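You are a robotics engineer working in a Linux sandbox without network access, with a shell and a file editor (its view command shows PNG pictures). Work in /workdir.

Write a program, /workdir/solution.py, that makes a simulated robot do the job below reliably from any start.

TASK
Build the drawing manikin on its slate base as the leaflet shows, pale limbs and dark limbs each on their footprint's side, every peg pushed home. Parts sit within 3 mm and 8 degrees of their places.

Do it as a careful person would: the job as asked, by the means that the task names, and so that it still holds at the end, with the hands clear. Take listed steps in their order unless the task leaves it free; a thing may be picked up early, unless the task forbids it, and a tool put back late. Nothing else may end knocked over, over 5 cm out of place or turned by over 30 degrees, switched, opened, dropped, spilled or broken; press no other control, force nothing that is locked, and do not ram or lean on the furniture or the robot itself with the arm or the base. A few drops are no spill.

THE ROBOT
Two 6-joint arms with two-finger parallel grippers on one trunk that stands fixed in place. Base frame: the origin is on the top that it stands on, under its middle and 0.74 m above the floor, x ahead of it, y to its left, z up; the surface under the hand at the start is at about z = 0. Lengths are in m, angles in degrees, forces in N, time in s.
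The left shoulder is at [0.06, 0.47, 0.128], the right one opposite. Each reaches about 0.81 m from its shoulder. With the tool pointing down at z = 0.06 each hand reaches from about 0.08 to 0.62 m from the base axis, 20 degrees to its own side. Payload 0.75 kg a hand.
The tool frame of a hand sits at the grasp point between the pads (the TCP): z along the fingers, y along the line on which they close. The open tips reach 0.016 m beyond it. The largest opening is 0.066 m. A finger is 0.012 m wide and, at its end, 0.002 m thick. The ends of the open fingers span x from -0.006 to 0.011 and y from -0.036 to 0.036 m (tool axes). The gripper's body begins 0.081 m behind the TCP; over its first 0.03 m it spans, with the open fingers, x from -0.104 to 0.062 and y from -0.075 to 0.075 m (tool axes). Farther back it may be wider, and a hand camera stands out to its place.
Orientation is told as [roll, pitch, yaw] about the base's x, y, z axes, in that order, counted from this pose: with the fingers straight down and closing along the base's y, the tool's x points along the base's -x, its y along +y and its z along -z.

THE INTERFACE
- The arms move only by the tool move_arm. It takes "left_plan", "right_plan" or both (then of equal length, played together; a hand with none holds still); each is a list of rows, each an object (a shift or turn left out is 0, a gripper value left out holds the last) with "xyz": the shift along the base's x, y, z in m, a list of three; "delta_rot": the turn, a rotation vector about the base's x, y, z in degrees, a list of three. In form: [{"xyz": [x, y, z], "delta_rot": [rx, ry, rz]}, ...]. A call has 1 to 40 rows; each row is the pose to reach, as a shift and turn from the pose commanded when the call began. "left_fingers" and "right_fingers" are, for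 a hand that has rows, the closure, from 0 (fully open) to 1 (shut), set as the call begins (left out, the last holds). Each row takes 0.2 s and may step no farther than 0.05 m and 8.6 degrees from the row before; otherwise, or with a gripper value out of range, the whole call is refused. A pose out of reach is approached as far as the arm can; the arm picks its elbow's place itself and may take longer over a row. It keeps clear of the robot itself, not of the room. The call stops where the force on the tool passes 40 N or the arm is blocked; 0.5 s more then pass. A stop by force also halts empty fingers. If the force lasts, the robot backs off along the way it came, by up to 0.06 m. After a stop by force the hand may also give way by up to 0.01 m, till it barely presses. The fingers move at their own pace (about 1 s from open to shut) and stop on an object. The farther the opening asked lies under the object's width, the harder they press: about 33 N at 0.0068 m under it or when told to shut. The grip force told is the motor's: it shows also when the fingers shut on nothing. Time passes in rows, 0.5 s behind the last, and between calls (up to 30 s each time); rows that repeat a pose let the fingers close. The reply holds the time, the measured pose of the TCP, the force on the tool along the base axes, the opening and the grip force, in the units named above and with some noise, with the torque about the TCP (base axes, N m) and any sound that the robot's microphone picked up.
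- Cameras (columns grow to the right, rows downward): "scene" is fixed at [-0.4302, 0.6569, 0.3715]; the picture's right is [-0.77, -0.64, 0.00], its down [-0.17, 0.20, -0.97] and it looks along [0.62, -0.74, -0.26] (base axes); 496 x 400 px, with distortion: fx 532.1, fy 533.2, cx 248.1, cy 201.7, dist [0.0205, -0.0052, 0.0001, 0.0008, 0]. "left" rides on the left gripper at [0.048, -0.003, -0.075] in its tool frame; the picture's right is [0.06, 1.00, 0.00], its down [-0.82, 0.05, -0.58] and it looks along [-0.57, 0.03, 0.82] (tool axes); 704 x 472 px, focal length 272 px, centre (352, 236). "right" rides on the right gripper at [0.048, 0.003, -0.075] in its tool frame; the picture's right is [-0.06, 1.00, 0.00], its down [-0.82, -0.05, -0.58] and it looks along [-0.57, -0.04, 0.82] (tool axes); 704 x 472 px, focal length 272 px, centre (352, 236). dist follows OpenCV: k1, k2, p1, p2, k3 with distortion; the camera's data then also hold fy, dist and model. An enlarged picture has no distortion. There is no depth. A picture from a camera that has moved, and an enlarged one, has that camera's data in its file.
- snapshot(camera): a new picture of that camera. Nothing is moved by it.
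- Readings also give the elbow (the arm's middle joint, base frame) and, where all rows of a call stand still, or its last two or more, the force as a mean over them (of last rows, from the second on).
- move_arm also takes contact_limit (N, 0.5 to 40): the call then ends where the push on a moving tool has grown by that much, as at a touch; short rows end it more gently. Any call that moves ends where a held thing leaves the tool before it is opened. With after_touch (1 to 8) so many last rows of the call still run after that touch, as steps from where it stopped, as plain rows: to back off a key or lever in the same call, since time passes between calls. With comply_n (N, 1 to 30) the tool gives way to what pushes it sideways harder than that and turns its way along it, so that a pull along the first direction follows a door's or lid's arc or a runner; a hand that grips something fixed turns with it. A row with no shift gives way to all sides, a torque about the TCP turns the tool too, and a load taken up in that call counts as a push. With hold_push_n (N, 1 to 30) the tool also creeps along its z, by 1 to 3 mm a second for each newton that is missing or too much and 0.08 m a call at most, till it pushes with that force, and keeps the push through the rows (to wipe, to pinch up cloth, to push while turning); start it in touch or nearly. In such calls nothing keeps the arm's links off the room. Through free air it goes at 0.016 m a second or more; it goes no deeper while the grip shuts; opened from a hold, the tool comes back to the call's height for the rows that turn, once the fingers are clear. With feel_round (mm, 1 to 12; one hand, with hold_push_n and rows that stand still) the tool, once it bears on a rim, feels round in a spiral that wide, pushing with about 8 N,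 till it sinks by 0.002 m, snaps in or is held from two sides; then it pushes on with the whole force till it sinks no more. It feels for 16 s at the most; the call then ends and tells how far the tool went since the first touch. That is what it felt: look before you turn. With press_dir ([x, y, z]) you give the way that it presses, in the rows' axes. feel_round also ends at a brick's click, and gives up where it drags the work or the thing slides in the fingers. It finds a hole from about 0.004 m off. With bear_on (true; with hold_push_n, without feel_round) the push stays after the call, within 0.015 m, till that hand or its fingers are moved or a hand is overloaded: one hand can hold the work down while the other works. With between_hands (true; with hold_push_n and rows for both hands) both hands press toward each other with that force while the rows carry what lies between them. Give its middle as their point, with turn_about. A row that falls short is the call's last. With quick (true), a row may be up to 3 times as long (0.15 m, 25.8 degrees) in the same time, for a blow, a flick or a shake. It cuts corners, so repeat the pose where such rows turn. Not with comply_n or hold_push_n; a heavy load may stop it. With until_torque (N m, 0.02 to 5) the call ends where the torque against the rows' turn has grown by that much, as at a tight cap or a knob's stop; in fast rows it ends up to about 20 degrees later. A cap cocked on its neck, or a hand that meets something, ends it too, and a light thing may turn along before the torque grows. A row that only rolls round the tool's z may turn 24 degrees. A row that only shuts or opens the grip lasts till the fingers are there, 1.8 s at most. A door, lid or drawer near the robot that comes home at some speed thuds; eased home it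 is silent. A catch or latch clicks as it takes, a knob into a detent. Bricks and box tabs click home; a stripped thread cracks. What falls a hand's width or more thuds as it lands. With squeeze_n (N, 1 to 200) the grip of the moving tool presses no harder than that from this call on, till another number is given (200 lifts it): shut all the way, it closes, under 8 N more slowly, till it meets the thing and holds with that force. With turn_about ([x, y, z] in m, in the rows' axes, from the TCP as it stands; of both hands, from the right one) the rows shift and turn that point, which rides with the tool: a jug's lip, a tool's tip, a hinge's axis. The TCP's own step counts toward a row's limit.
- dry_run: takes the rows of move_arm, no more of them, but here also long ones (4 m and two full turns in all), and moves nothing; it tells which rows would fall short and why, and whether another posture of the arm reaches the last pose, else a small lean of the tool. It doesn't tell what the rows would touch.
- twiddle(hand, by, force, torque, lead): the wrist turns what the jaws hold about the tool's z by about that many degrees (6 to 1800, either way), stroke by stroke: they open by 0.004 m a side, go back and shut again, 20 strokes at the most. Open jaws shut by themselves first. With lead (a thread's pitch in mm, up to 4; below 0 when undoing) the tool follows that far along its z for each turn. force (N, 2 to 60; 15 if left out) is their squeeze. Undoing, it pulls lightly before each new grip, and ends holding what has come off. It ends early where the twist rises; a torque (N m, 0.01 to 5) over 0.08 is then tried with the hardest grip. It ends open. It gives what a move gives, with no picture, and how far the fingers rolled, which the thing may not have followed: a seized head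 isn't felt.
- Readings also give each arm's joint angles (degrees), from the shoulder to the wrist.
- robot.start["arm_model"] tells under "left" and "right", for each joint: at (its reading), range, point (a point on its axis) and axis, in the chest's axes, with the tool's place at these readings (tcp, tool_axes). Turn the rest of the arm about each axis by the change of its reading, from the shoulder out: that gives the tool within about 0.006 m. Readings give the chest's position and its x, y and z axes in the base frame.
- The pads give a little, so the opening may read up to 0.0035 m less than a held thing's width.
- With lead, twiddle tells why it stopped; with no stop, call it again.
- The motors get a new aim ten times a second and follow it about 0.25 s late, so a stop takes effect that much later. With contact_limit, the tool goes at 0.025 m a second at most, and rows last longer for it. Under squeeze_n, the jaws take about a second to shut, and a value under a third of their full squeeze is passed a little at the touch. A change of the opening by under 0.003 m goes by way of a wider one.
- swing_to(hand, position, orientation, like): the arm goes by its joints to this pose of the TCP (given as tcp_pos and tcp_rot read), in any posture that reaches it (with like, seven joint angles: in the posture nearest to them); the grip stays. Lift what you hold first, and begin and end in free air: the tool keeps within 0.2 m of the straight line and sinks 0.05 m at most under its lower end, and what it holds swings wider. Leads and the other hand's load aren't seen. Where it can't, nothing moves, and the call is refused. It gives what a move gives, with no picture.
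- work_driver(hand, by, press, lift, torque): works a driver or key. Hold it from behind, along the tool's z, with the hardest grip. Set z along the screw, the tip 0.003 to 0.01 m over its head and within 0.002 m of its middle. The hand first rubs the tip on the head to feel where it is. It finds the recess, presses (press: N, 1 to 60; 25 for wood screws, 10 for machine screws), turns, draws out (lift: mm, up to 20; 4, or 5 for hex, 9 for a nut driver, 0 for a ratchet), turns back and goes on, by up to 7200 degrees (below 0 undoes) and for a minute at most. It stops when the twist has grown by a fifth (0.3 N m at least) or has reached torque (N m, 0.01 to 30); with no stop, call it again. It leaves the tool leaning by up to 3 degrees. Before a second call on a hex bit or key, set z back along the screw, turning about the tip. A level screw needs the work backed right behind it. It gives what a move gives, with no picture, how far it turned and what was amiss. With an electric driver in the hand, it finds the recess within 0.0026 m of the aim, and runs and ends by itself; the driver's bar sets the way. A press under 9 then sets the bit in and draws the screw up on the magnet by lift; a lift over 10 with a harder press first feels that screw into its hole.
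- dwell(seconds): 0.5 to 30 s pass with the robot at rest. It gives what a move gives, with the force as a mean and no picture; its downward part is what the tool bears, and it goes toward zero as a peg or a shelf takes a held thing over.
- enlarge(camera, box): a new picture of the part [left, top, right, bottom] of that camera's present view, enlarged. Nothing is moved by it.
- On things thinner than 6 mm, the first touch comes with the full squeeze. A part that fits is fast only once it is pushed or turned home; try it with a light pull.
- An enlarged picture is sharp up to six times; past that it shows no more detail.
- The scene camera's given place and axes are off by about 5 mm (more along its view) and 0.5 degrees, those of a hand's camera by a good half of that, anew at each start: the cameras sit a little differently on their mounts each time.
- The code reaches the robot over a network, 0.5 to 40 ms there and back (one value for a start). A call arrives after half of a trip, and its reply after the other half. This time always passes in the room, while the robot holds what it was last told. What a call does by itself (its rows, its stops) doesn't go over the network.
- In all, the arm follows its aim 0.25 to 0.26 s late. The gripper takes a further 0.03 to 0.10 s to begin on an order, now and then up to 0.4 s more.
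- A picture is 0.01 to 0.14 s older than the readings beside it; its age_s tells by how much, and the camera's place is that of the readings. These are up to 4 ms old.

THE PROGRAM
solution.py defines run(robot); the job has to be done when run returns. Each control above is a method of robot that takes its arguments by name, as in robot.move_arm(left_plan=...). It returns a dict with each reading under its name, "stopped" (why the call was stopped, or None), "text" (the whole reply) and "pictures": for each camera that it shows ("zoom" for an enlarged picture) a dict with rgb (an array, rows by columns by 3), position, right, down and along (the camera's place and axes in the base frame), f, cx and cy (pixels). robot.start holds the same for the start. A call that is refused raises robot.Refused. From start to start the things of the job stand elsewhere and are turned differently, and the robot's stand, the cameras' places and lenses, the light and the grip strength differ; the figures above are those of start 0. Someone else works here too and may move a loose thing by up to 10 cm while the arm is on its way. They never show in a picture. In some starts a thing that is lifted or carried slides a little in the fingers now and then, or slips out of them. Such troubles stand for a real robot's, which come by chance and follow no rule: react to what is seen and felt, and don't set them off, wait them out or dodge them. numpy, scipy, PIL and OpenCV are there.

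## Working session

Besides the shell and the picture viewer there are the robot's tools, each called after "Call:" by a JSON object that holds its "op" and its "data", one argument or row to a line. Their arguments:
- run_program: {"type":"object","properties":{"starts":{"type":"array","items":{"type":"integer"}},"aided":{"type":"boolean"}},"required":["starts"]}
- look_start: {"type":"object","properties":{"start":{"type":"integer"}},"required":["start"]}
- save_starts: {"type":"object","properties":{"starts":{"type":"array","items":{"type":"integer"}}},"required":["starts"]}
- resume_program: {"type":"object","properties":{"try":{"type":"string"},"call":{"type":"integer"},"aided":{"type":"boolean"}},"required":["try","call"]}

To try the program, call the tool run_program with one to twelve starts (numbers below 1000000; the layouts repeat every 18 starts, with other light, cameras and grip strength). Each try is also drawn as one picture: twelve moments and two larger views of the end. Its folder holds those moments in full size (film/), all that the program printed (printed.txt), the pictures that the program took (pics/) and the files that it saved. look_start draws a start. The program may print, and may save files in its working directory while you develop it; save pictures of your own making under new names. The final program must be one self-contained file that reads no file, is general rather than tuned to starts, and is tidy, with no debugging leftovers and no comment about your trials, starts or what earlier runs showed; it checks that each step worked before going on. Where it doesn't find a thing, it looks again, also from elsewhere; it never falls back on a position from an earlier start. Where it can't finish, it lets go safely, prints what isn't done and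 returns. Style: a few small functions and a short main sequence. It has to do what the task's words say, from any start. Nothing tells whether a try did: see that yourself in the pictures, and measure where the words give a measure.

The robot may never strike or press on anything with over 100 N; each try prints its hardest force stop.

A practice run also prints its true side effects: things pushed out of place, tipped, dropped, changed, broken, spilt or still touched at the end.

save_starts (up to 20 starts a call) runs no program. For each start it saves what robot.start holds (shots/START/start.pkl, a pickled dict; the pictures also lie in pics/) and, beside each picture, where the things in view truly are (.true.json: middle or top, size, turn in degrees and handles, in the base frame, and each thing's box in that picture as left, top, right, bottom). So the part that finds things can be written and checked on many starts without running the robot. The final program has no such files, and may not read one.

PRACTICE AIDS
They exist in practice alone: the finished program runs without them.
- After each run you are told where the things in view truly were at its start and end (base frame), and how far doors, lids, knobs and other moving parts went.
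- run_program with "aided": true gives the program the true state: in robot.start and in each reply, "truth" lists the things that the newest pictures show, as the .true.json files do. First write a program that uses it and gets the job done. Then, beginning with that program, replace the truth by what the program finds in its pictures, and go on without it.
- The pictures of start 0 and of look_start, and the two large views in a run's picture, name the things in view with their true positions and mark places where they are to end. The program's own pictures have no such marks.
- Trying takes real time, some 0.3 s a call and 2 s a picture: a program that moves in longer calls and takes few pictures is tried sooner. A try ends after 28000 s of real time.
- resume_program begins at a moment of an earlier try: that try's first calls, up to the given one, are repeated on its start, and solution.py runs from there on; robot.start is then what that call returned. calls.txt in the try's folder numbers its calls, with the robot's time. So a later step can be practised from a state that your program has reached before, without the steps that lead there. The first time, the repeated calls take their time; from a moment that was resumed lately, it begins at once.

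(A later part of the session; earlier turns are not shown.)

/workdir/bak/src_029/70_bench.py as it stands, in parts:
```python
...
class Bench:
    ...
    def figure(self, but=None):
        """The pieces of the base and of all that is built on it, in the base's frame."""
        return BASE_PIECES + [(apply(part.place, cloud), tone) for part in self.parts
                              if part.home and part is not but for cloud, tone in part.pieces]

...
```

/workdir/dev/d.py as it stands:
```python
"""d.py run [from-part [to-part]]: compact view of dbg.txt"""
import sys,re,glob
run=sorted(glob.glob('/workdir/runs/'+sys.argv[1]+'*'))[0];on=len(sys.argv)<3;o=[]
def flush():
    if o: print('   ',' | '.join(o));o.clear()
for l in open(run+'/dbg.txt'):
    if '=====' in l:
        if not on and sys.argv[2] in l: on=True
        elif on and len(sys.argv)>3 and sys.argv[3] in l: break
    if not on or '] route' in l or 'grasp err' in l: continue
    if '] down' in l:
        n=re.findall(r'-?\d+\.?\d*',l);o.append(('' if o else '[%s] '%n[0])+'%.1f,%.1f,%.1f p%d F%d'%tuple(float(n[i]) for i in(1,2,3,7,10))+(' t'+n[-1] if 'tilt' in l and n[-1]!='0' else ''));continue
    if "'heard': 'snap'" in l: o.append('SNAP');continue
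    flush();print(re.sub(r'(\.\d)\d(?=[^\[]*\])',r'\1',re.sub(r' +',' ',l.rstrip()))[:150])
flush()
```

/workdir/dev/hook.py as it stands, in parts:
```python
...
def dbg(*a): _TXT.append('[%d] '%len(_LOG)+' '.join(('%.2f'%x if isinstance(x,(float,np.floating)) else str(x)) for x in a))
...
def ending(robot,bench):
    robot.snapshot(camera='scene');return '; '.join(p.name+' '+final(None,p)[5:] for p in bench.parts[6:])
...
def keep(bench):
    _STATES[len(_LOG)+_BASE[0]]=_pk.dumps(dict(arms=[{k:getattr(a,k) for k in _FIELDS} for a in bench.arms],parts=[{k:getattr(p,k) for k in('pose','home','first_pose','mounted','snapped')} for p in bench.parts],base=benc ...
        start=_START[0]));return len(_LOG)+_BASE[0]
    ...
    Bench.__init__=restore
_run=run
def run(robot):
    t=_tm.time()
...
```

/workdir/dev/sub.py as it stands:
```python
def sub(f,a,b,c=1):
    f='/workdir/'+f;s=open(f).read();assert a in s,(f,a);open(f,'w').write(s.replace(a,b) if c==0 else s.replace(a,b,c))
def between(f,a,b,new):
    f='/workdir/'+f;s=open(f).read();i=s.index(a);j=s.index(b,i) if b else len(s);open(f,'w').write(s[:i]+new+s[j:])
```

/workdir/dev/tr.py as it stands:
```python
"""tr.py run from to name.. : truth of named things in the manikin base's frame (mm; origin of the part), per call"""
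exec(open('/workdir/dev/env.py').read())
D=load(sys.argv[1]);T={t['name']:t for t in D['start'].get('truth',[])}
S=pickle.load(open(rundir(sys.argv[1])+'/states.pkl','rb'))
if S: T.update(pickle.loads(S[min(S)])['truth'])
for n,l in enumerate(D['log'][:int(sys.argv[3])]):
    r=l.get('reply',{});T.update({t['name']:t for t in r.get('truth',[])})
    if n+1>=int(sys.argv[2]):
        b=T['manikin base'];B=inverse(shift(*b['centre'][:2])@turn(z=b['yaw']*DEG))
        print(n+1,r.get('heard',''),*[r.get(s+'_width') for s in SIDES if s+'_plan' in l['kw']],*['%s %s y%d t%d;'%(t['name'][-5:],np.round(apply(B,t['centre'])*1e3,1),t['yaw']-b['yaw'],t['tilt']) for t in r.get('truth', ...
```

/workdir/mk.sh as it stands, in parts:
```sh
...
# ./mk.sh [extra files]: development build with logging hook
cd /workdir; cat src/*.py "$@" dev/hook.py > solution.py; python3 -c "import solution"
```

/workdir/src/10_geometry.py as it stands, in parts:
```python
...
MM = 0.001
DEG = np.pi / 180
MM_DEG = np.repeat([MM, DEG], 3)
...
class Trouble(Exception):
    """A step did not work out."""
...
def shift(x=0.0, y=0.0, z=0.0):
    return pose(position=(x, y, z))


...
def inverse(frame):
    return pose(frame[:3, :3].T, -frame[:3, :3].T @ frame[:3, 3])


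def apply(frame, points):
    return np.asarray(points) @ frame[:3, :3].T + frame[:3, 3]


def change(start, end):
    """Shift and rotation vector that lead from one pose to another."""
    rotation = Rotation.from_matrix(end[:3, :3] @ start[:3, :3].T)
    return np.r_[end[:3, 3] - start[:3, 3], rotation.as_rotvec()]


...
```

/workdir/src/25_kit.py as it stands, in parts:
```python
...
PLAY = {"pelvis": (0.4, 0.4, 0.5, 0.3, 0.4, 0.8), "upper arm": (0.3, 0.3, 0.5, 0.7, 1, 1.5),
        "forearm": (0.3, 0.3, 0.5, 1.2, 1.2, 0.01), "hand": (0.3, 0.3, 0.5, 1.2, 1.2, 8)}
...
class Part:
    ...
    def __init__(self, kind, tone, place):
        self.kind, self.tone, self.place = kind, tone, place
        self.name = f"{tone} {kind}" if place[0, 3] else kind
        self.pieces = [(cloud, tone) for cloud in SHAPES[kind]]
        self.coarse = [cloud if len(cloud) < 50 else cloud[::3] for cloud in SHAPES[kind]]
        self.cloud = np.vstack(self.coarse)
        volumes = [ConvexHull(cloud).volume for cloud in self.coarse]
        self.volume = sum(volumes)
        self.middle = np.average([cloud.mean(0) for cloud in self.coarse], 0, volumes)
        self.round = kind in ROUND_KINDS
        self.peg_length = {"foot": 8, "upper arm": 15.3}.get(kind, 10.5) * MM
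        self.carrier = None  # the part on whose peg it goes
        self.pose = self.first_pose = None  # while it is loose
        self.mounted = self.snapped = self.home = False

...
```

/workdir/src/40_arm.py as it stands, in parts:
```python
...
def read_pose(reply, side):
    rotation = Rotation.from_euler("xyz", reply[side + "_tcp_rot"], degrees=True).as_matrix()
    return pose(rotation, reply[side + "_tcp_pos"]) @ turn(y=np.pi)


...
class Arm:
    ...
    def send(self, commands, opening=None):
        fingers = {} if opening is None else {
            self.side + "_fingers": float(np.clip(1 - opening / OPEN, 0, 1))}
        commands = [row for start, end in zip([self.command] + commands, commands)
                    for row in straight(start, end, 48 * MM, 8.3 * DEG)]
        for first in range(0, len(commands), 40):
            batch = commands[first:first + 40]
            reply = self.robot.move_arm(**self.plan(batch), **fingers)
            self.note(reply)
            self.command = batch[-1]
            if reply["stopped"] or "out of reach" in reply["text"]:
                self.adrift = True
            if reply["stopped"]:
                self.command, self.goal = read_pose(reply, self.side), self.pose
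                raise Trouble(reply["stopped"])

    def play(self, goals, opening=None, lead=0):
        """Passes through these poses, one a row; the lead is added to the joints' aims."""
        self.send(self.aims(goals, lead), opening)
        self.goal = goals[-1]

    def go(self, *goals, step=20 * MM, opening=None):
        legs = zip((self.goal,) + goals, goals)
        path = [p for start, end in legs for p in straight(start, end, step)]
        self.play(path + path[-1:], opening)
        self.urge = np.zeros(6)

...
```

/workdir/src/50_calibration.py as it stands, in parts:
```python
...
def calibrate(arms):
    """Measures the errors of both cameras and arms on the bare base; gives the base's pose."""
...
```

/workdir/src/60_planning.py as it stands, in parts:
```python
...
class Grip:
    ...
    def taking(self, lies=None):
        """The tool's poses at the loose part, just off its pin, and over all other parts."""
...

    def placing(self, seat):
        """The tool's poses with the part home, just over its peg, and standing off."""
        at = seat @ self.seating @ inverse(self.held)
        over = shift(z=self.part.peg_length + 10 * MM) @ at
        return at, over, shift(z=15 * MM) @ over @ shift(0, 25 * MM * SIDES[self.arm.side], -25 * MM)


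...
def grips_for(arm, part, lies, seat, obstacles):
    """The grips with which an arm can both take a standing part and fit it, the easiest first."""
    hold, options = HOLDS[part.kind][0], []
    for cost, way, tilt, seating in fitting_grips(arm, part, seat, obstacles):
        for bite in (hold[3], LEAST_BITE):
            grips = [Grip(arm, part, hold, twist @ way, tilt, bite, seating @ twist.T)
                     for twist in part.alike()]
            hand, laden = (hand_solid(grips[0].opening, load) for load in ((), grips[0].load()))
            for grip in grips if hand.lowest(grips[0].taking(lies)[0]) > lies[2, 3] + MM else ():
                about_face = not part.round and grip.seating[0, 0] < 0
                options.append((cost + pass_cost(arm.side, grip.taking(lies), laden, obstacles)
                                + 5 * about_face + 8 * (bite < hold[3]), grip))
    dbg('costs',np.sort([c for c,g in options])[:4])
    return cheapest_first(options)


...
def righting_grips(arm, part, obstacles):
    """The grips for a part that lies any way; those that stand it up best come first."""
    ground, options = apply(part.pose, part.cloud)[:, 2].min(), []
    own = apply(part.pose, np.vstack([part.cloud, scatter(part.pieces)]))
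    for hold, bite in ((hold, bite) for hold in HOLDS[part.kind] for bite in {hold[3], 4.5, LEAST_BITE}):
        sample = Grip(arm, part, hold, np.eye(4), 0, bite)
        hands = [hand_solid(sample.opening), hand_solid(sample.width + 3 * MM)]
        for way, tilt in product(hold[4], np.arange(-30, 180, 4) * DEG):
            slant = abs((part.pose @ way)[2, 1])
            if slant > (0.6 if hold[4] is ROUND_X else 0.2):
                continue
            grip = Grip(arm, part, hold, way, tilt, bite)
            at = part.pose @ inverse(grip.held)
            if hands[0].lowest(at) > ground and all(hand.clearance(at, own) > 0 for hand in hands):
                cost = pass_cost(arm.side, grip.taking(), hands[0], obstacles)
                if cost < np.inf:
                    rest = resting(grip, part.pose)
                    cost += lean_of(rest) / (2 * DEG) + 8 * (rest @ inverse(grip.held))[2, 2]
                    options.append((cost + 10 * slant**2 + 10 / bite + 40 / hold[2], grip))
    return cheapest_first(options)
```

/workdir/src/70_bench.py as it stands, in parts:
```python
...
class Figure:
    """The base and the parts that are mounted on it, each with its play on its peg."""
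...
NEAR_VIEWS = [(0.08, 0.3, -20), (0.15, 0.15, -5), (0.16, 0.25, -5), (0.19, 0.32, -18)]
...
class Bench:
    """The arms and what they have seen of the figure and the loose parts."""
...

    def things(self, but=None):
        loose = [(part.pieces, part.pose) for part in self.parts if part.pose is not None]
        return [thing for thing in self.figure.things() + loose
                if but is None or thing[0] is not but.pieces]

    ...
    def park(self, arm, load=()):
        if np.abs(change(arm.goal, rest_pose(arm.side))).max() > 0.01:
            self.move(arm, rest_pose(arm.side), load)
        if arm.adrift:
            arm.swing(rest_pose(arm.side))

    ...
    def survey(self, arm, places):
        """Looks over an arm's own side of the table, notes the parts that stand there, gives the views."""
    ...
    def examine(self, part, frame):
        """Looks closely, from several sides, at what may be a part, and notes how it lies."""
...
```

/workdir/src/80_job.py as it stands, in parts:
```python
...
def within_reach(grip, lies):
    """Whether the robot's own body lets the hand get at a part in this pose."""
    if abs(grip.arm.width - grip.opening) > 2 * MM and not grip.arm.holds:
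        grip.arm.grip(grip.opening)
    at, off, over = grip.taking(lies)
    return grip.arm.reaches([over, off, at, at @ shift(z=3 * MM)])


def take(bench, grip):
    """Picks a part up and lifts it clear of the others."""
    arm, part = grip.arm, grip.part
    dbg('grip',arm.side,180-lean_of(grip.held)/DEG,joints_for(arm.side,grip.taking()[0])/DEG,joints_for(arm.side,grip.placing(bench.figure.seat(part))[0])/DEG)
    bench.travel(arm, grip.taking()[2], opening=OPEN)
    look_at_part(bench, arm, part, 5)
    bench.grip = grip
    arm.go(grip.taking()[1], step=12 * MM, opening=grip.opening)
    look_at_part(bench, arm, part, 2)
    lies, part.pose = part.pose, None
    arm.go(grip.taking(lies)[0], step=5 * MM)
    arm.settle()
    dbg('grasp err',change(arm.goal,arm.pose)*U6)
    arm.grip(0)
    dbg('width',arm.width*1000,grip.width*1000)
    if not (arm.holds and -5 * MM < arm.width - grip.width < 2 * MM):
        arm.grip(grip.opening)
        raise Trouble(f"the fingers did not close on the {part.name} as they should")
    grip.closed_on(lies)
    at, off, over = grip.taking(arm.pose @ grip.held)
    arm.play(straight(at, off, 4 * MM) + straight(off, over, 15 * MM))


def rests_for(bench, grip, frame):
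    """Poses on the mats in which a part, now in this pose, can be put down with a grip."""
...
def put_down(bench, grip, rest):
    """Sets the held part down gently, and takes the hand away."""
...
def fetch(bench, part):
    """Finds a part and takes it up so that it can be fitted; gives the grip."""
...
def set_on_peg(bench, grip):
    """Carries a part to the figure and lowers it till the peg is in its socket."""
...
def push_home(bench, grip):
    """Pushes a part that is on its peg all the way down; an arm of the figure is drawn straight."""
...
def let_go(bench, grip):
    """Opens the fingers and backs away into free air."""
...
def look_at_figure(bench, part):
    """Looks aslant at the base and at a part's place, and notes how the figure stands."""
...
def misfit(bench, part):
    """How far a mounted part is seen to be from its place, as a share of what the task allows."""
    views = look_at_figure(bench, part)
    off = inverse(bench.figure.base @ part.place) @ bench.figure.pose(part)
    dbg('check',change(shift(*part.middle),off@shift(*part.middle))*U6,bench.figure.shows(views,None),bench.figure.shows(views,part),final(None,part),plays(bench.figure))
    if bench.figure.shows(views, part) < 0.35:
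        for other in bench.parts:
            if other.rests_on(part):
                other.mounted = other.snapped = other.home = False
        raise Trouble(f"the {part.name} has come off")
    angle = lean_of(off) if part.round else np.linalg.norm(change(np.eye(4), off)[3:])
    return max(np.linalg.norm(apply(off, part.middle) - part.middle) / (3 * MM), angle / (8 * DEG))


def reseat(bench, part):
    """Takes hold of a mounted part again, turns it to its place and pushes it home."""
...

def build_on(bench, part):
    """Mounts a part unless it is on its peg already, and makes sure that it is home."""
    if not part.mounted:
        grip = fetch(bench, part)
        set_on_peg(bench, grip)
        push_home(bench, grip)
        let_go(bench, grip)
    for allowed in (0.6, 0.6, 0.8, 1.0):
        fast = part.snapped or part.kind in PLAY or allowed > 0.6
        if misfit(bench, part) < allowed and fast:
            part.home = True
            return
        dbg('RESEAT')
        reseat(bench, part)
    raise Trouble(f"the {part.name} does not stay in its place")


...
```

```bash
cd /workdir; cat > /tmp/e.py <<'E'
exec(open('/workdir/dev/sub.py').read())
sub('src/40_arm.py','''            if reply["stopped"] or "out of reach" in reply["text"]:
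                self.adrift = True
            if reply["stopped"]:
                self.command, self.goal = read_pose(reply, self.side), self.pose
                raise Trouble(reply["stopped"])
''','''            if reply["stopped"] or "out of reach" in reply["text"]:
                self.command, self.goal, self.adrift = read_pose(reply, self.side), self.pose, True
                raise Trouble(reply["stopped"] or f"the {self.side} hand falls short")
''')
sub('src/80_job.py','''    bench.grip = grip
    arm.go(grip.taking()[1], step=12 * MM, opening=grip.opening)
''','''    bench.grip = grip
    part.taken_at.append(grip.taking()[0])
    arm.grip(grip.opening)
    arm.go(grip.taking()[1], step=12 * MM)
''')
sub('src/25_kit.py','''        self.mounted = self.snapped''','''        self.taken_at = []  # the tool's poses in all tries to pick it up
        self.mounted = self.snapped''')
sub('src/60_planning.py','''    def placing(self, seat):''','''    def repeats(self, lies):
        """How often the part has been tried already with the hand standing much like this."""
        at = lies @ inverse(self.held)
        return sum((np.abs(change(tried, at)) < 12 * MM_DEG).all() for tried in self.part.taken_at)

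    def placing(self, seat):''')
sub('src/60_planning.py','''                                + 5 * about_face + 8 * (bite < hold[3]), grip))''','''                                + 5 * about_face + 8 * (bite < hold[3]) + 5 * grip.repeats(lies), grip))''')
sub('src/60_planning.py','''options.append((cost + 10 * slant**2 + 10 / bite + 40 / hold[2], grip))''','''cost += 10 * slant**2 + 10 / bite + 40 / hold[2] + 5 * grip.repeats(part.pose)
                    options.append((cost, grip))''')
sub('src/80_job.py','''    return max(np.linalg.norm(apply(off, part.middle) - part.middle) / (3 * MM), angle / (8 * DEG))
''','''    aside, gap = np.linalg.norm(apply(off, part.middle) - part.middle), bench.figure.play[part][2]
    return max(aside / (3 * MM), angle / (7 * DEG), gap / (1.6 * MM))
''')
between('src/80_job.py','def build_on','','''def make_sure(bench, part, limits=(0.75, 0.8, 0.9, 1.0)):
    """Looks whether a mounted part is home, and seats it again till it is."""
    for tries, limit in enumerate(limits):
        if tries:
            dbg('RESEAT')
            reseat(bench, part)
        part.home = misfit(bench, part) < limit and (part.snapped or part.kind in PLAY or tries > 1)
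        if part.home:
            return
    raise Trouble(f"the {part.name} does not stay in its place")


def free_hand(bench):
    """Puts down or lets go of whatever the hand was at work with."""
    grip = bench.grip
    if grip is not None and grip.arm.holds and not grip.part.mounted:
        grip.arm.go(shift(z=25 * MM) @ grip.arm.pose, step=5 * MM)
        rests = rests_for(bench, grip, grip.arm.pose @ grip.held)
        rest = next((rest for rest in rests if within_reach(grip, rest)), None)
        if rest is None:
            raise Trouble(f"there is no room to put the {grip.part.name} down")
        put_down(bench, grip, rest)
        bench.examine(grip.part, rest)
    elif grip is not None:
        let_go(bench, grip)


# ---------------------------------------------------------------- the job

def get_ready(bench):
    """Measures the arms and looks over the mats; after a trouble, looks how the figure stands."""
    if bench.figure is None:
        bench.figure = Figure(bench.parts, calibrate(bench.arms))
        for arm in bench.arms[::-1]:
            bench.survey(arm, NEAR_VIEWS)
        return
    if resumed(): return #dbg
    free_hand(bench)
    for part in bench.undone()[:1]:
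        if part.carrier is None:
            look_at_figure(bench, part)
        else:
            part.carrier.home = False


def build(bench):
    for part in bench.undone():
        dbg('=====',part.name,keep(bench))
        if not part.mounted:
            grip = fetch(bench, part)
            set_on_peg(bench, grip)
            push_home(bench, grip)
            let_go(bench, grip)
        make_sure(bench, part)
    for part in bench.parts[:-1]:
        if part.kind in ("head", "hand"):
            make_sure(bench, part, (0.95, 1.0, 1.0))


def withdraw(bench):
    free_hand(bench)
    for arm in bench.arms:
        bench.park(arm)


def persist(robot, tries, bench, *steps):
    """Takes the steps in their order, and begins anew whenever one does not work out."""
    for _ in range(tries):
        try:
            for step in steps:
                step(bench)
            return
        except (Trouble, robot.Refused) as trouble:
            print(trouble)
            dbg('TROUBLE',trouble)


def run(robot):
    bench = Bench(robot)
    persist(robot, 10, bench, get_ready, build)
    persist(robot, 3, bench, withdraw)
    if bench.undone():
        print("Not in place:", ", ".join(part.name for part in bench.undone()))
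    dbg('END',ending(robot,bench))
''')
sub('src/70_bench.py','''    def things(self, but=None):''','''    def undone(self):
        return [part for part in self.parts if not part.home]

    def things(self, but=None):''')
sub('dev/hook.py','''_run=run
''','''_FIRST=[True]
def resumed():
    r=_FIRST[0] and '_RESUME' in globals();_FIRST[0]=False;return r
_run=run
''')
E
python3 /tmp/e.py && ./mk.sh
```

```text
(no output)
```

Call:
{"op": "run_program", "data": {
  "starts": [0,1,3,7,9,11,12,15],
  "aided": true
}}

```text
start 0: the program ran to its end; ended at 1074 s after 744 calls; force stops 0; side effects: doll dark hand is still touched; picture: runs/033_start0/film.png
truly, at the start (base frame, m): manikin base middle [0.185, -0.041, 0.015], turned -71.0 degrees; pale manikin upper arm middle [0.122, 0.189, 0.022], turned 100.0 degrees; pale manikin forearm middle [0.188, 0.126, 0.042], turned -80.0 degrees; pale manikin hand middle [0.068, 0.178, 0.028], turned -80.0 degrees; dark manikin upper arm middle [0.096, -0.269, 0.022], turned -91.0 degrees; dark manikin forearm middle [0.152, -0.196, 0.042], turned -91.0 degrees; dark manikin hand middle [0.041, -0.266, 0.028], turned 89.0 degrees; manikin pelvis middle [0.214, 0.272, 0.039], turned -80.0 degrees; pale manikin foot middle [0.069, 0.11, 0.027], turned -80.0 degrees; pale manikin shin middle [0.192, 0.192, 0.051], turned -80.0 degrees; pale manikin thigh middle [0.251, 0.141, 0.053], turned -80.0 degrees; dark manikin foot middle [0.032, -0.199, 0.027], turned -91.0 degrees; dark manikin shin middle [0.166, -0.261, 0.051], turned -91.0 degrees; dark manikin thigh middle [0.217, -0.201, 0.053], turned -91.0 degrees; manikin chest middle [0.2, -0.336, 0.045], turned -1.0 degrees; manikin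 neck middle [0.055, 0.25, 0.023], turned -80.0 degrees
truly, at the end (base frame, m): manikin base middle [0.185, -0.041, 0.015], turned -71.0 degrees; pale manikin upper arm middle [0.163, 0.024, 0.303], turned 109.0 degrees; pale manikin forearm middle [0.153, 0.052, 0.338], turned -44.0 degrees; pale manikin hand middle [0.154, 0.049, 0.38], turned -71.0 degrees; dark manikin upper arm middle [0.208, -0.106, 0.303], turned -71.0 degrees; dark manikin forearm middle [0.217, -0.133, 0.338], turned -101.0 degrees; dark manikin hand middle [0.202, -0.331, 0.393], turned 41.0 degrees; manikin pelvis middle [0.185, -0.041, 0.231], turned -71.0 degrees; pale manikin foot middle [0.17, -0.028, 0.04], turned -71.0 degrees; pale manikin shin middle [0.18, -0.025, 0.09], turned -89.0 degrees; pale manikin thigh middle [0.179, -0.025, 0.167], turned -79.0 degrees; dark manikin foot middle [0.181, -0.06, 0.04], turned -72.0 degrees; dark manikin shin middle [0.191, -0.057, 0.09], turned -41.0 degrees; dark manikin thigh middle [0.191, -0.057, 0.167], turned -62.0 degrees; manikin chest middle [0.185, -0.041, 0.287], turned -71.0 degrees; manikin neck middle [0.185, -0.041, 0.327], turned -164.0 degrees
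the right hand does not get to its place
the right hand does not get to its place
the peg for the dark hand is not where it was
the right arm finds no free way
the right arm finds no free way
the right hand falls short
the right arm finds no free way
the right arm finds no free way
the right arm finds no free way
the right arm finds no free way
the right arm finds no free way
the right arm finds no free way
the right arm finds no free way
Not in place: dark hand

start 1: the program ran to its end; ended at 915 s after 659 calls; force stops 0; side effects: doll dark hand is still touched; picture: runs/033_start1/film.png
truly, at the start (base frame, m): manikin base middle [0.157, -0.002, 0.015], turned -104.0 degrees; pale manikin upper arm middle [0.129, 0.211, 0.022], turned 95.0 degrees; pale manikin forearm middle [0.19, 0.142, 0.042], turned -85.0 degrees; pale manikin hand middle [0.074, 0.205, 0.028], turned -85.0 degrees; dark manikin upper arm middle [0.12, -0.265, 0.022], turned -94.0 degrees; dark manikin forearm middle [0.18, -0.196, 0.042], turned -94.0 degrees; dark manikin hand middle [0.065, -0.259, 0.028], turned 86.0 degrees; manikin pelvis middle [0.228, 0.286, 0.039], turned -85.0 degrees; pale manikin foot middle [0.07, 0.138, 0.027], turned -85.0 degrees; pale manikin shin middle [0.199, 0.208, 0.051], turned -85.0 degrees; pale manikin thigh middle [0.254, 0.152, 0.053], turned -85.0 degrees; dark manikin foot middle [0.06, -0.192, 0.027], turned -94.0 degrees; dark manikin shin middle [0.19, -0.262, 0.051], turned -94.0 degrees; dark manikin thigh middle [0.244, -0.205, 0.053], turned -94.0 degrees; manikin chest middle [0.219, -0.339, 0.045], turned -4.0 degrees; manikin neck middle [0.068, 0.278, 0.023], turned -85.0 degrees
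truly, at the end (base frame, m): manikin base middle [0.157, -0.002, 0.015], turned -104.0 degrees; pale manikin upper arm middle [0.172, 0.066, 0.303], turned 77.0 degrees; pale manikin forearm middle [0.179, 0.094, 0.338], turned -52.0 degrees; pale manikin hand middle [0.178, 0.091, 0.38], turned -101.0 degrees; dark manikin upper arm middle [0.141, -0.068, 0.303], turned -103.0 degrees; dark manikin forearm middle [0.135, -0.096, 0.338], turned -93.0 degrees; dark manikin hand middle [0.143, -0.161, 0.519], turned 70.0 degrees; manikin pelvis middle [0.157, -0.001, 0.231], turned -103.0 degrees; pale manikin foot middle [0.151, 0.017, 0.04], turned -103.0 degrees; pale manikin shin middle [0.16, 0.015, 0.09], turned -95.0 degrees; pale manikin thigh middle [0.16, 0.015, 0.167], turned -80.0 degrees; dark manikin foot middle [0.143, -0.016, 0.04], turned -104.0 degrees; dark manikin shin middle [0.153, -0.018, 0.09], turned -82.0 degrees; dark manikin thigh middle [0.153, -0.018, 0.167], turned -91.0 degrees; manikin chest middle [0.157, -0.001, 0.287], turned -103.0 degrees; manikin neck middle [0.157, -0.001, 0.327], turned -145.0 degrees
the pelvis is not where it was
the peg for the dark hand is not where it was
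the right arm finds no free way
the right arm finds no free way
the right arm finds no free way
the right arm finds no free way
the right arm finds no free way
the right arm finds no free way
the right arm finds no free way
the right arm finds no free way
the right arm finds no free way
the right arm finds no free way
the right arm finds no free way
Not in place: dark hand

start 3: the program ran to its end; ended at 820 s after 562 calls; force stops 0; side effects: none; picture: runs/033_start3/film.png
truly, at the start (base frame, m): manikin base middle [0.173, 0.023, 0.015], turned -101.0 degrees; pale manikin upper arm middle [0.103, 0.235, 0.022], turned 97.0 degrees; pale manikin forearm middle [0.166, 0.168, 0.042], turned -83.0 degrees; pale manikin hand middle [0.048, 0.226, 0.028], turned -83.0 degrees; dark manikin upper arm middle [0.115, -0.263, 0.022], turned -91.0 degrees; dark manikin forearm middle [0.171, -0.19, 0.042], turned -91.0 degrees; dark manikin hand middle [0.06, -0.261, 0.028], turned 89.0 degrees; manikin pelvis middle [0.199, 0.313, 0.039], turned -83.0 degrees; pale manikin foot middle [0.046, 0.159, 0.027], turned -83.0 degrees; pale manikin shin middle [0.173, 0.234, 0.051], turned -83.0 degrees; pale manikin thigh middle [0.23, 0.181, 0.053], turned -83.0 degrees; dark manikin foot middle [0.051, -0.194, 0.027], turned -91.0 degrees; dark manikin shin middle [0.185, -0.256, 0.051], turned -91.0 degrees; dark manikin thigh middle [0.236, -0.196, 0.053], turned -91.0 degrees; manikin chest middle [0.219, -0.331, 0.045], turned -1.0 degrees; manikin neck middle [0.04, 0.299, 0.023], turned -83.0 degrees
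truly, at the end (base frame, m): manikin base middle [0.173, 0.023, 0.015], turned -101.0 degrees; pale manikin upper arm middle [0.184, 0.091, 0.303], turned 80.0 degrees; pale manikin forearm middle [0.189, 0.12, 0.338], turned -94.0 degrees; pale manikin hand middle [0.049, 0.226, 0.028], turned -83.0 degrees; dark manikin upper arm middle [0.161, -0.045, 0.303], turned -100.0 degrees; dark manikin forearm middle [0.058, 0.163, 0.042], turned -86.0 degrees; dark manikin hand middle [0.059, -0.261, 0.028], turned 89.0 degrees; manikin pelvis middle [0.173, 0.023, 0.231], turned -100.0 degrees; pale manikin foot middle [0.166, 0.042, 0.04], turned -102.0 degrees; pale manikin shin middle [0.176, 0.04, 0.09], turned -93.0 degrees; pale manikin thigh middle [0.176, 0.04, 0.167], turned -81.0 degrees; dark manikin foot middle [0.16, 0.008, 0.04], turned -101.0 degrees; dark manikin shin middle [0.169, 0.006, 0.09], turned -70.0 degrees; dark manikin thigh middle [0.169, 0.006, 0.167], turned -89.0 degrees; manikin chest middle [0.173, 0.023, 0.287], turned -100.0 degrees; manikin head middle [0.173, 0.023, 0.353], turned 125.0 degrees
the dark foot is not where it was
the peg for the dark forearm is not where it was
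the right arm finds no free way
the right arm finds no free way
the right arm finds no free way
the right arm finds no free way
the right arm finds no free way
the right arm finds no free way
the right arm finds no free way
the right arm finds no free way
the right arm finds no free way
the right arm finds no free way
the right arm finds no free way
Not in place: pale foot, pale shin, pale thigh, pelvis, chest, dark upper arm, dark forearm, pale hand, dark hand

start 7: the program ran to its end; ended at 891 s after 660 calls; force stops 0; side effects: none; picture: runs/033_start7/film.png
truly, at the start (base frame, m): manikin base middle [0.169, 0.004, 0.015], turned -108.0 degrees; pale manikin upper arm middle [0.123, 0.245, 0.022], turned 102.0 degrees; pale manikin forearm middle [0.191, 0.183, 0.042], turned -78.0 degrees; pale manikin hand middle [0.069, 0.232, 0.028], turned -78.0 degrees; dark manikin upper arm middle [0.122, -0.222, 0.022], turned -87.0 degrees; dark manikin forearm middle [0.173, -0.146, 0.042], turned -87.0 degrees; dark manikin hand middle [0.067, -0.224, 0.028], turned 93.0 degrees; manikin pelvis middle [0.213, 0.331, 0.039], turned -78.0 degrees; pale manikin foot middle [0.073, 0.164, 0.027], turned -78.0 degrees; pale manikin shin middle [0.193, 0.25, 0.051], turned -78.0 degrees; pale manikin thigh middle [0.254, 0.201, 0.053], turned -78.0 degrees; dark manikin foot middle [0.054, -0.157, 0.027], turned -87.0 degrees; dark manikin shin middle [0.192, -0.21, 0.051], turned -87.0 degrees; dark manikin thigh middle [0.238, -0.147, 0.053], turned -87.0 degrees; manikin chest middle [0.231, -0.283, 0.045], turned 3.0 degrees; manikin neck middle [0.055, 0.304, 0.023], turned -78.0 degrees
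truly, at the end (base frame, m): manikin base middle [0.169, 0.004, 0.015], turned -108.0 degrees; pale manikin upper arm middle [0.19, 0.07, 0.303], turned 72.0 degrees; pale manikin forearm middle [0.199, 0.097, 0.338], turned -81.0 degrees; pale manikin hand middle [0.198, 0.095, 0.38], turned -107.0 degrees; dark manikin upper arm middle [0.148, -0.061, 0.303], turned -108.0 degrees; dark manikin forearm middle [0.14, -0.089, 0.338], turned -103.0 degrees; dark manikin hand middle [0.14, -0.087, 0.38], turned 71.0 degrees; manikin pelvis middle [0.169, 0.004, 0.231], turned -108.0 degrees; pale manikin foot middle [0.165, 0.023, 0.04], turned -108.0 degrees; pale manikin shin middle [0.174, 0.02, 0.09], turned -95.0 degrees; pale manikin thigh middle [0.174, 0.02, 0.167], turned -95.0 degrees; dark manikin foot middle [0.154, -0.009, 0.04], turned -108.0 degrees; dark manikin shin middle [0.164, -0.012, 0.09], turned -74.0 degrees; dark manikin thigh middle [0.164, -0.012, 0.167], turned -57.0 degrees; manikin chest middle [0.169, 0.004, 0.287], turned -108.0 degrees; manikin neck middle [0.169, 0.004, 0.327], turned 39.0 degrees

start 9: the program ran to its end; ended at 1159 s after 799 calls; force stops 0; side effects: doll pale hand is still touched; picture: runs/033_start9/film.png
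truly, at the start (base frame, m): manikin base middle [0.154, 0.066, 0.015], turned -99.0 degrees; pale manikin upper arm middle [0.116, 0.267, 0.022], turned 90.0 degrees; pale manikin forearm middle [0.171, 0.193, 0.042], turned -90.0 degrees; pale manikin hand middle [0.061, 0.265, 0.028], turned -90.0 degrees; dark manikin upper arm middle [0.107, -0.186, 0.022], turned -93.0 degrees; dark manikin forearm middle [0.166, -0.116, 0.042], turned -93.0 degrees; dark manikin hand middle [0.052, -0.181, 0.028], turned 87.0 degrees; manikin pelvis middle [0.221, 0.333, 0.039], turned -90.0 degrees; pale manikin foot middle [0.051, 0.198, 0.027], turned -90.0 degrees; pale manikin shin middle [0.186, 0.258, 0.051], turned -90.0 degrees; pale manikin thigh middle [0.236, 0.198, 0.053], turned -90.0 degrees; dark manikin foot middle [0.045, -0.114, 0.027], turned -93.0 degrees; dark manikin shin middle [0.177, -0.181, 0.051], turned -93.0 degrees; dark manikin thigh middle [0.23, -0.124, 0.053], turned -93.0 degrees; manikin chest middle [0.208, -0.258, 0.045], turned -3.0 degrees; manikin neck middle [0.061, 0.338, 0.023], turned -90.0 degrees
truly, at the end (base frame, m): manikin base middle [0.154, 0.066, 0.015], turned -99.0 degrees; pale manikin upper arm middle [0.165, 0.135, 0.303], turned 81.0 degrees; pale manikin forearm middle [0.169, 0.163, 0.338], turned -7.0 degrees; pale manikin hand middle [0.198, 0.33, 0.382], turned -48.0 degrees; dark manikin upper arm middle [0.144, -0.002, 0.303], turned -98.0 degrees; dark manikin forearm middle [0.14, -0.03, 0.338], turned -107.0 degrees; dark manikin hand middle [0.051, -0.18, 0.028], turned 86.0 degrees; manikin pelvis middle [0.154, 0.066, 0.231], turned -98.0 degrees; pale manikin foot middle [0.147, 0.085, 0.04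], turned -99.0 degrees; pale manikin shin middle [0.157, 0.083, 0.09], turned -98.0 degrees; pale manikin thigh middle [0.157, 0.083, 0.167], turned -115.0 degrees; dark manikin foot middle [0.142, 0.051, 0.04], turned -98.0 degrees; dark manikin shin middle [0.152, 0.049, 0.09], turned -84.0 degrees; dark manikin thigh middle [0.152, 0.049, 0.167], turned -82.0 degrees; manikin chest middle [0.154, 0.066, 0.287], turned -99.0 degrees; manikin neck middle [0.154, 0.066, 0.327], turned 143.0 degrees
the chest is not where it was
the chest is nowhere to be seen
the pale hand does not find its peg
the left arm finds no free way
the left hand falls short
the left hand falls short
the left arm finds no free way
the left arm finds no free way
the left arm finds no free way
the left arm finds no free way
the left arm finds no free way
the left arm finds no free way
the left hand falls short
Not in place: pale hand, dark hand

start 11: the program ran to its end; ended at 1569 s after 1210 calls; force stops 0; side effects: none; picture: runs/033_start11/film.png
truly, at the start (base frame, m): manikin base middle [0.157, 0.011, 0.015], turned -72.0 degrees; pale manikin upper arm middle [0.141, 0.228, 0.022], turned 85.0 degrees; pale manikin forearm middle [0.19, 0.15, 0.042], turned -95.0 degrees; pale manikin hand middle [0.086, 0.231, 0.028], turned -95.0 degrees; dark manikin upper arm middle [0.116, -0.239, 0.022], turned -99.0 degrees; dark manikin forearm middle [0.182, -0.175, 0.042], turned -99.0 degrees; dark manikin hand middle [0.062, -0.228, 0.028], turned 81.0 degrees; manikin pelvis middle [0.251, 0.285, 0.039], turned -95.0 degrees; pale manikin foot middle [0.07, 0.165, 0.027], turned -95.0 degrees; pale manikin shin middle [0.21, 0.213, 0.051], turned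 -95.0 degrees; pale manikin thigh middle [0.255, 0.149, 0.053], turned -95.0 degrees; dark manikin foot middle [0.062, -0.161, 0.027], turned -99.0 degrees; dark manikin shin middle [0.186, -0.241, 0.051], turned -99.0 degrees; dark manikin thigh middle [0.245, -0.19, 0.053], turned -99.0 degrees; manikin chest middle [0.209, -0.321, 0.045], turned -9.0 degrees; manikin neck middle [0.092, 0.303, 0.023], turned -95.0 degrees
truly, at the end (base frame, m): manikin base middle [0.157, 0.011, 0.015], turned -72.0 degrees; pale manikin upper arm middle [0.136, 0.076, 0.303], turned 108.0 degrees; pale manikin forearm middle [0.127, 0.104, 0.338], turned -144.0 degrees; pale manikin hand middle [0.128, 0.101, 0.38], turned -72.0 degrees; dark manikin upper arm middle [0.179, -0.055, 0.303], turned -72.0 degrees; dark manikin forearm middle [0.188, -0.082, 0.338], turned -93.0 degrees; dark manikin hand middle [0.187, -0.08, 0.38], turned 107.0 degrees; manikin pelvis middle [0.158, 0.011, 0.231], turned -72.0 degrees; pale manikin foot middle [0.143, 0.024, 0.04], turned -72.0 degrees; pale manikin shin middle [0.152, 0.027, 0.09], turned -107.0 degrees; pale manikin thigh middle [0.152, 0.027, 0.167], turned -117.0 degrees; dark manikin foot middle [0.153, -0.008, 0.04], turned -72.0 degrees; dark manikin shin middle [0.163, -0.005, 0.09], turned -53.0 degrees; dark manikin thigh middle [0.163, -0.005, 0.167], turned -53.0 degrees; manikin chest middle [0.158, 0.011, 0.287], turned -72.0 degrees; manikin neck middle [0.158, 0.011, 0.327], turned -2.0 degrees
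the pale hand does not stay in its place
the pale hand does not stay in its place
the pale hand does not stay in its place
the pale hand does not stay in its place
the pale hand does not stay in its place
the pale hand does not stay in its place
the pale hand does not stay in its place
the pale hand does not stay in its place
the pale hand does not stay in its place
the pale hand does not stay in its place
Not in place: pale hand

start 12: the program ran to its end; ended at 934 s after 698 calls; force stops 0; side effects: none; picture: runs/033_start12/film.png
truly, at the start (base frame, m): manikin base middle [0.21, -0.058, 0.015], turned -75.0 degrees; pale manikin upper arm middle [0.104, 0.188, 0.022], turned 99.0 degrees; pale manikin forearm middle [0.17, 0.124, 0.042], turned -81.0 degrees; pale manikin hand middle [0.05, 0.178, 0.028], turned -81.0 degrees; dark manikin upper arm middle [0.132, -0.281, 0.022], turned -91.0 degrees; dark manikin forearm middle [0.189, -0.208, 0.042], turned -91.0 degrees; dark manikin hand middle [0.077, -0.278, 0.028], turned 89.0 degrees; manikin pelvis middle [0.197, 0.27, 0.039], turned -81.0 degrees; pale manikin foot middle [0.05, 0.11, 0.027], turned -81.0 degrees; pale manikin shin middle [0.174, 0.19, 0.051], turned -81.0 degrees; pale manikin thigh middle [0.233, 0.139, 0.053], turned -81.0 degrees; dark manikin foot middle [0.069, -0.211, 0.027], turned -91.0 degrees; dark manikin shin middle [0.202, -0.274, 0.051], turned -91.0 degrees; dark manikin thigh middle [0.254, -0.215, 0.053], turned -91.0 degrees; manikin chest middle [0.235, -0.35, 0.045], turned -1.0 degrees; manikin neck middle [0.038, 0.25, 0.023], turned -81.0 degrees
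truly, at the end (base frame, m): manikin base middle [0.21, -0.059, 0.015], turned -75.0 degrees; pale manikin upper arm middle [0.193, 0.008, 0.303], turned 105.0 degrees; pale manikin forearm middle [0.185, 0.036, 0.338], turned -66.0 degrees; pale manikin hand middle [0.186, 0.034, 0.38], turned -75.0 degrees; dark manikin upper arm middle [0.228, -0.125, 0.303], turned -75.0 degrees; dark manikin forearm middle [0.235, -0.153, 0.338], turned -78.0 degrees; dark manikin hand middle [0.234, -0.151, 0.38], turned 102.0 degrees; manikin pelvis middle [0.21, -0.059, 0.231], turned -75.0 degrees; pale manikin foot middle [0.196, -0.044, 0.04], turned -76.0 degrees; pale manikin shin middle [0.206, -0.042, 0.09], turned -93.0 degrees; pale manikin thigh middle [0.206, -0.042, 0.167], turned -85.0 degrees; dark manikin foot middle [0.205, -0.077, 0.04], turned -76.0 degrees; dark manikin shin middle [0.214, -0.075, 0.09], turned -46.0 degrees; dark manikin thigh middle [0.214, -0.075, 0.167], turned -31.0 degrees; manikin chest middle [0.21, -0.059, 0.287], turned -75.0 degrees; manikin neck middle [0.21, -0.059, 0.327], turned -172.0 degrees

start 15: the program ran to its end; ended at 1738 s after 1291 calls; force stops 0; side effects: none; picture: runs/033_start15/film.png
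truly, at the start (base frame, m): manikin base middle [0.214, -0.057, 0.015], turned -52.0 degrees; pale manikin upper arm middle [0.099, 0.215, 0.022], turned 85.0 degrees; pale manikin forearm middle [0.148, 0.137, 0.042], turned -95.0 degrees; pale manikin hand middle [0.044, 0.218, 0.028], turned -95.0 degrees; dark manikin upper arm middle [0.121, -0.275, 0.022], turned -90.0 degrees; dark manikin hand middle [0.066, -0.273, 0.028], turned 90.0 degrees; manikin pelvis middle [0.209, 0.272, 0.039], turned -95.0 degrees; pale manikin foot middle [0.028, 0.152, 0.027], turned -95.0 degrees; pale manikin shin middle [0.168, 0.2, 0.051], turned -95.0 degrees; pale manikin thigh middle [0.213, 0.136, 0.053], turned -95.0 degrees; dark manikin foot middle [0.056, -0.206, 0.027], turned -90.0 degrees; dark manikin shin middle [0.191, -0.266, 0.051], turned -90.0 degrees; dark manikin thigh middle [0.241, -0.206, 0.053], turned -90.0 degrees; manikin chest middle [0.226, -0.341, 0.045], turned 0.0 degrees; manikin neck middle [0.05, 0.29, 0.023], turned -95.0 degrees; manikin head middle [0.066, -0.346, 0.031], turned -90.0 degrees
truly, at the end (base frame, m): manikin base middle [0.214, -0.057, 0.015], turned -52.0 degrees; pale manikin upper arm middle [0.172, -0.003, 0.303], turned 128.0 degrees; pale manikin forearm middle [0.154, 0.02, 0.338], turned -90.0 degrees; pale manikin hand middle [0.155, 0.018, 0.38], turned -53.0 degrees; dark manikin upper arm middle [0.257, -0.111, 0.303], turned -52.0 degrees; dark manikin forearm middle [0.274, -0.134, 0.338], turned -96.0 degrees; dark manikin hand middle [0.1, -0.281, 0.028], turned 166.0 degrees; manikin pelvis middle [0.214, -0.057, 0.231], turned -51.0 degrees; pale manikin foot middle [0.196, -0.05, 0.04],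 turned -52.0 degrees; pale manikin shin middle [0.204, -0.044, 0.09], turned -87.0 degrees; pale manikin thigh middle [0.204, -0.044, 0.167], turned -75.0 degrees; dark manikin foot middle [0.217, -0.076, 0.04], turned -52.0 degrees; dark manikin shin middle [0.225, -0.07, 0.09], turned -23.0 degrees; dark manikin thigh middle [0.225, -0.07, 0.167], turned 2.0 degrees; manikin chest middle [0.214, -0.057, 0.287], turned -52.0 degrees; manikin neck middle [0.214, -0.057, 0.327], turned 32.0 degrees
the dark hand is nowhere to be seen
the dark hand is nowhere to be seen
the dark hand is nowhere to be seen
the dark hand is nowhere to be seen
the dark hand is nowhere to be seen
the dark hand is nowhere to be seen
the dark hand is nowhere to be seen
the dark hand is nowhere to be seen
the dark hand is nowhere to be seen
the dark hand is nowhere to be seen
Not in place: dark hand
```

```bash
cd /workdir; python3 dev/d.py 033_start0 "dark hand" | grep -v seen | head -60 | cut -c1-200; echo; python3 dev/d.py 033_start1 "dark hand" | head -14 | cut -c1-200
```

```text
[691] ===== dark hand 691
[691] costs [ 6.9 9.6 14.7 17.5]
[693] grip right 30.00 [ 99.9 -34.2 166.0 -15.9 19.3 24.5 ] [ 51.8 -4.7 69.2 24.9 97. -50.6]
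[696] locate [ 0.4 3.0 0.5 -0.1 -0.0 1.3] 0.57 0.84 vs truth [ 2.2 -0.2 0.8 -0.1 0.1 1.6] tilt 0
[699] locate [-0.0 0.6 -1.9 0.0 -0.0 0.5] 0.57 0.86 vs truth [ 2.1 0.4 -1.1 -0. 0. 2.1] tilt 0
[707] width 12.20 13.00
[710] figure [ 0.0 1.1 -0.6 0.8 -0.0 1.2] 0.86 pp(0.1,0.1,-0.2,0.1) pu(0.2,-0.2,0.1,0.4) du(-0.1,0.1,0.6,0.7) pf(-0.0,0.3,0.0,-0.0) df(-0.1,-0.2,0.5,0
[710] held [-0.3 0.1 0.5 1.0 0.9 -0.7 ] 0.72
[712] figure [-0.3 0.4 -0.7 -0.3 -0.2 0.0] 0.86 pp(0.1,0.1,-0.2,-0.0) pu(0.0,-0.1,-0.2,0.2) du(-0.2,0.2,1.1,0.6) pf(-0.1,0.1,0.5,0.0) df(-0.3,-0.1,-0.
[712] held [-0.0 -0.0 -0.0 -0.1 0.1 -0.2 ] 0.83
    [713] 2.0,1.8,16.0 p0 F13 | -0.0,1.0,12.9 p0 F12 | -0.3,1.3,11.4 p0 F12 | -0.5,0.5,10.3 p0 F12 | -0.2,0.2,9.7 p0 F13 t1 | 1.1,-0.3,9.2 p0 F13 t1 | 0.5,-0.4,8.7 p0 F9 t2 | 0.4,-0.5,7.2 p1 F13 t3 | 
[722] figure [ 0.0 1.3 0.3 -1.9 -0.2 -0.1] 0.39 pp(-0.2,-0.0,0.6,0.1) pu(0.1,-0.0,-0.4,-0.0) du(-0.0,-0.0,-1.2,0.3) pf(0.1,0.1,-0.1,0.0) df(-0.5,-0.2,
[722] TROUBLE the peg for the dark hand is not where it was
[724] put right 0.00 [ 89.9 49.3 54.3 -23.3 54.0 52.0] [125.8 168.7 9. ]
[724] TROUBLE the right arm finds no free way
[726] put right 0.00 [ 90.0 49.4 54.0 -23.5 54.3 52.5] [125.8 168.7 9. ]
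[726] TROUBLE the right arm finds no free way
[727] NOTE move_arm {'right hand out of reach, approached as far as the arm can': 'row 5 (row 5: joint 5 at its end (1 is at the shoulder); short by 0
[727] TROUBLE the right hand falls short
[729] put right 0.00 [ 90.1 49.6 53.7 -23.7 54.7 53.2] [125.8 168.7 9. ]
[731] TROUBLE the right arm finds no free way
[733] put right 0.00 [ 88.0 46.3 59.9 -17.2 46.8 36.8] [125.9 168.6 9. ]
[733] TROUBLE the right arm finds no free way
[735] put right 0.00 [ 88.0 46.3 59.9 -17.2 46.8 36.8] [125.9 168.6 9. ]
[735] TROUBLE the right arm finds no free way
[737] put right 0.00 [ 88.0 46.4 59.8 -17.2 46.8 36.9] [125.9 168.6 9. ]
[737] TROUBLE the right arm finds no free way
[739] put right 0.00 [ 88.0 46.3 59.9 -17.2 46.8 36.8] [125.9 168.6 9. ]
[739] TROUBLE the right arm finds no free way
[741] put right 0.00 [ 88.0 46.4 59.8 -17.3 46.9 37.1 ] [125.9 168.6 9. ]
[741] TROUBLE the right arm finds no free way
[743] put right 0.00 [ 88.0 46.4 59.8 -17.3 46.9 37.2] [125.9 168.6 9. ]
[743] TROUBLE the right arm finds no free way
[744] END pelvis [0. 0. 0.8 0. ] tilt 0; chest [0. 0. 0.8 0. ] tilt 0; neck [ 0. 0. 0.8 -93. ] tilt 0; head ; pale upper arm [ 0.1 0.4 0. -0. ] tilt 1
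[744] real 1293.83 cpu 190.75

[609] ===== dark hand 609
[609] costs [1.4 2.9 3.6 9.3]
[611] grip right 25.00 [ 91.9 -33.0 162.7 -4.3 25.5 8.2] [80.6 -7.6 70.8 -1.6 91.2 2.6]
[614] locate [ 0.8 3.4 -4.5 0.0 -0.1 -2.1] 0.54 0.86 vs truth [-5.4 -3.2 -1.8 -0. -0. 0.2] tilt 0
[617] locate [ 0.4 -0.8 0.8 0.0 -0.0 1.6] 0.55 0.87 vs truth [-5. -4. -0.9 0.1 -0. 1.8] tilt 0
[620] width 12.20 13.00
[623] figure [-0.7 -2.3 -1.4 0.8 -0.2 0.0] 0.84 pp(0.1,0.0,-0.0,-0.3) pu(0.1,0.1,-0.2,0.1) du(-0.0,-0.0,0.8,0.1) pf(0.1,-0.4,-0.0,-0.0) df(-0.1,-0.1,0
[623] held [ 0.1 -0.0 -1.3 -0.2 -0.6 0.2] 0.69
[625] figure [-0.1 0.6 -0.8 -0.1 -0.0 -0.0] 0.82 pp(0.0,0.1,-0.1,-0.3) pu(0.0,0.1,-0.1,0.1) du(-0.8,-0.1,1.3,0.1) pf(0.0,-0.2,-0.0,-0.0) df(-0.2,0.0,-
[625] held [ 0.2 0.0 -0.5 -0.0 -1.4 -0.0] 0.73
    [626] 1.1,-0.7,18.3 p0 F-10 | -0.7,0.5,15.1 p0 F11 | 0.2,-0.3,12.5 p0 F10 | -0.0,-1.0,11.9 p0 F10 | 0.4,-0.5,11.7 p0 F-9 | -0.2,0.4,10.1 p0 F11 t2 | -0.3,-0.1,10.0 p0 F11 t2 | -0.3,-0.5,9.2 p1 F12
[636] figure [ 0.9 -2.5 -1.1 -0.0 -0.2 0.5] 0.38 pp(-0.3,-0.5,1.6,0.1) pu(0.0,0.1,0.0,0.0) du(0.1,0.2,-0.7,0.5) pf(-0.0,-0.0,-0.0,-0.0) df(-0.6,0.8,-0
[636] TROUBLE the peg for the dark hand is not where it was
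[638] put right 0.00 [ 88.9 51.3 47.9 -12.1 60.4 30.7] [107.4 165.3 9. ]
```

```bash
cd /workdir; python3 dev/ov.py 033_start0 3 0.75 696 699 710 712 722 p722; cp /tmp/a.png /tmp/b.png; python3 dev/tr.py 033_start0 710 723 "dark hand" "dark forearm" chest
```

```text
710  rearm [ 97.4   0.3 338. ] y-29 t1;  hand [106.5  26.8 436. ] y176 t1; chest [  0.   0. 287.] y0 t0;
711  0.0122 rearm [ 97.4   0.3 338. ] y-29 t1;  hand [ 93.9   2.6 400. ] y177 t1; chest [  0.   0. 287.] y0 t0;
712  rearm [ 97.4   0.3 338. ] y-29 t1;  hand [ 93.9   2.6 400. ] y177 t1; chest [  0.   0. 287.] y0 t0;
713  0.0122 rearm [ 97.4   0.3 338. ] y-29 t1;  hand [ 93.    2.9 396. ] y177 t1; chest [  0.   0. 287.] y0 t0;
714  0.0122 rearm [ 97.4   0.3 338. ] y-29 t1;  hand [ 93.6   1.6 393. ] y177 t1; chest [  0.   0. 287.] y0 t0;
715  0.0122 rearm [ 97.4   0.3 338. ] y-29 t1;  hand [ 93.3   0.7 391. ] y177 t1; chest [  0.   0. 287.] y0 t0;
716  0.0122 rearm [ 98.4  -0.  338. ] y-29 t1;  hand [ 94.2   0.3 390. ] y178 t1; chest [  0.   0. 287.] y0 t0;
717  0.0122 rearm [ 98.4  -0.  337. ] y-29 t1;  hand [ 94.2   0.3 389. ] y178 t1; chest [  0.3   0.9 287. ] y0 t1;
718  0.0122 rearm [ 99.6   0.6 337. ] y-29 t1;  hand [ 95.5   1.  389. ] y177 t1; chest [  1.3   0.6 287. ] y0 t1;
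719  0.0122 rearm [ 99.6   0.6 336. ] y-29 t0;  hand [ 95.5   1.  388. ] y177 t1; chest [  1.3   0.6 287. ] y0 t2;
720  0.0122 rearm [100.6   0.3 334. ] y-29 t1;  hand [ 95.5   1.  387. ] y178 t1; chest [  3.2  -0.  288. ] y0 t3;
721  0.0122 rearm [100.6   0.3 334. ] y-29 t2;  hand [ 95.2   0.  386. ] y178 t2; chest [  3.2  -0.  288. ] y0 t3;
722  rearm [100.6   0.3 334. ] y-29 t3;  hand [ 95.2   0.  386. ] y178 t2; chest [  3.2  -0.  288. ] y0 t3;
723  0.0122 rearm [ 97.4   0.3 338. ] y-30 t1;  hand [ 91.4   1.3 409. ] y177 t1; chest [  0.   0. 287.] y0 t0;
```

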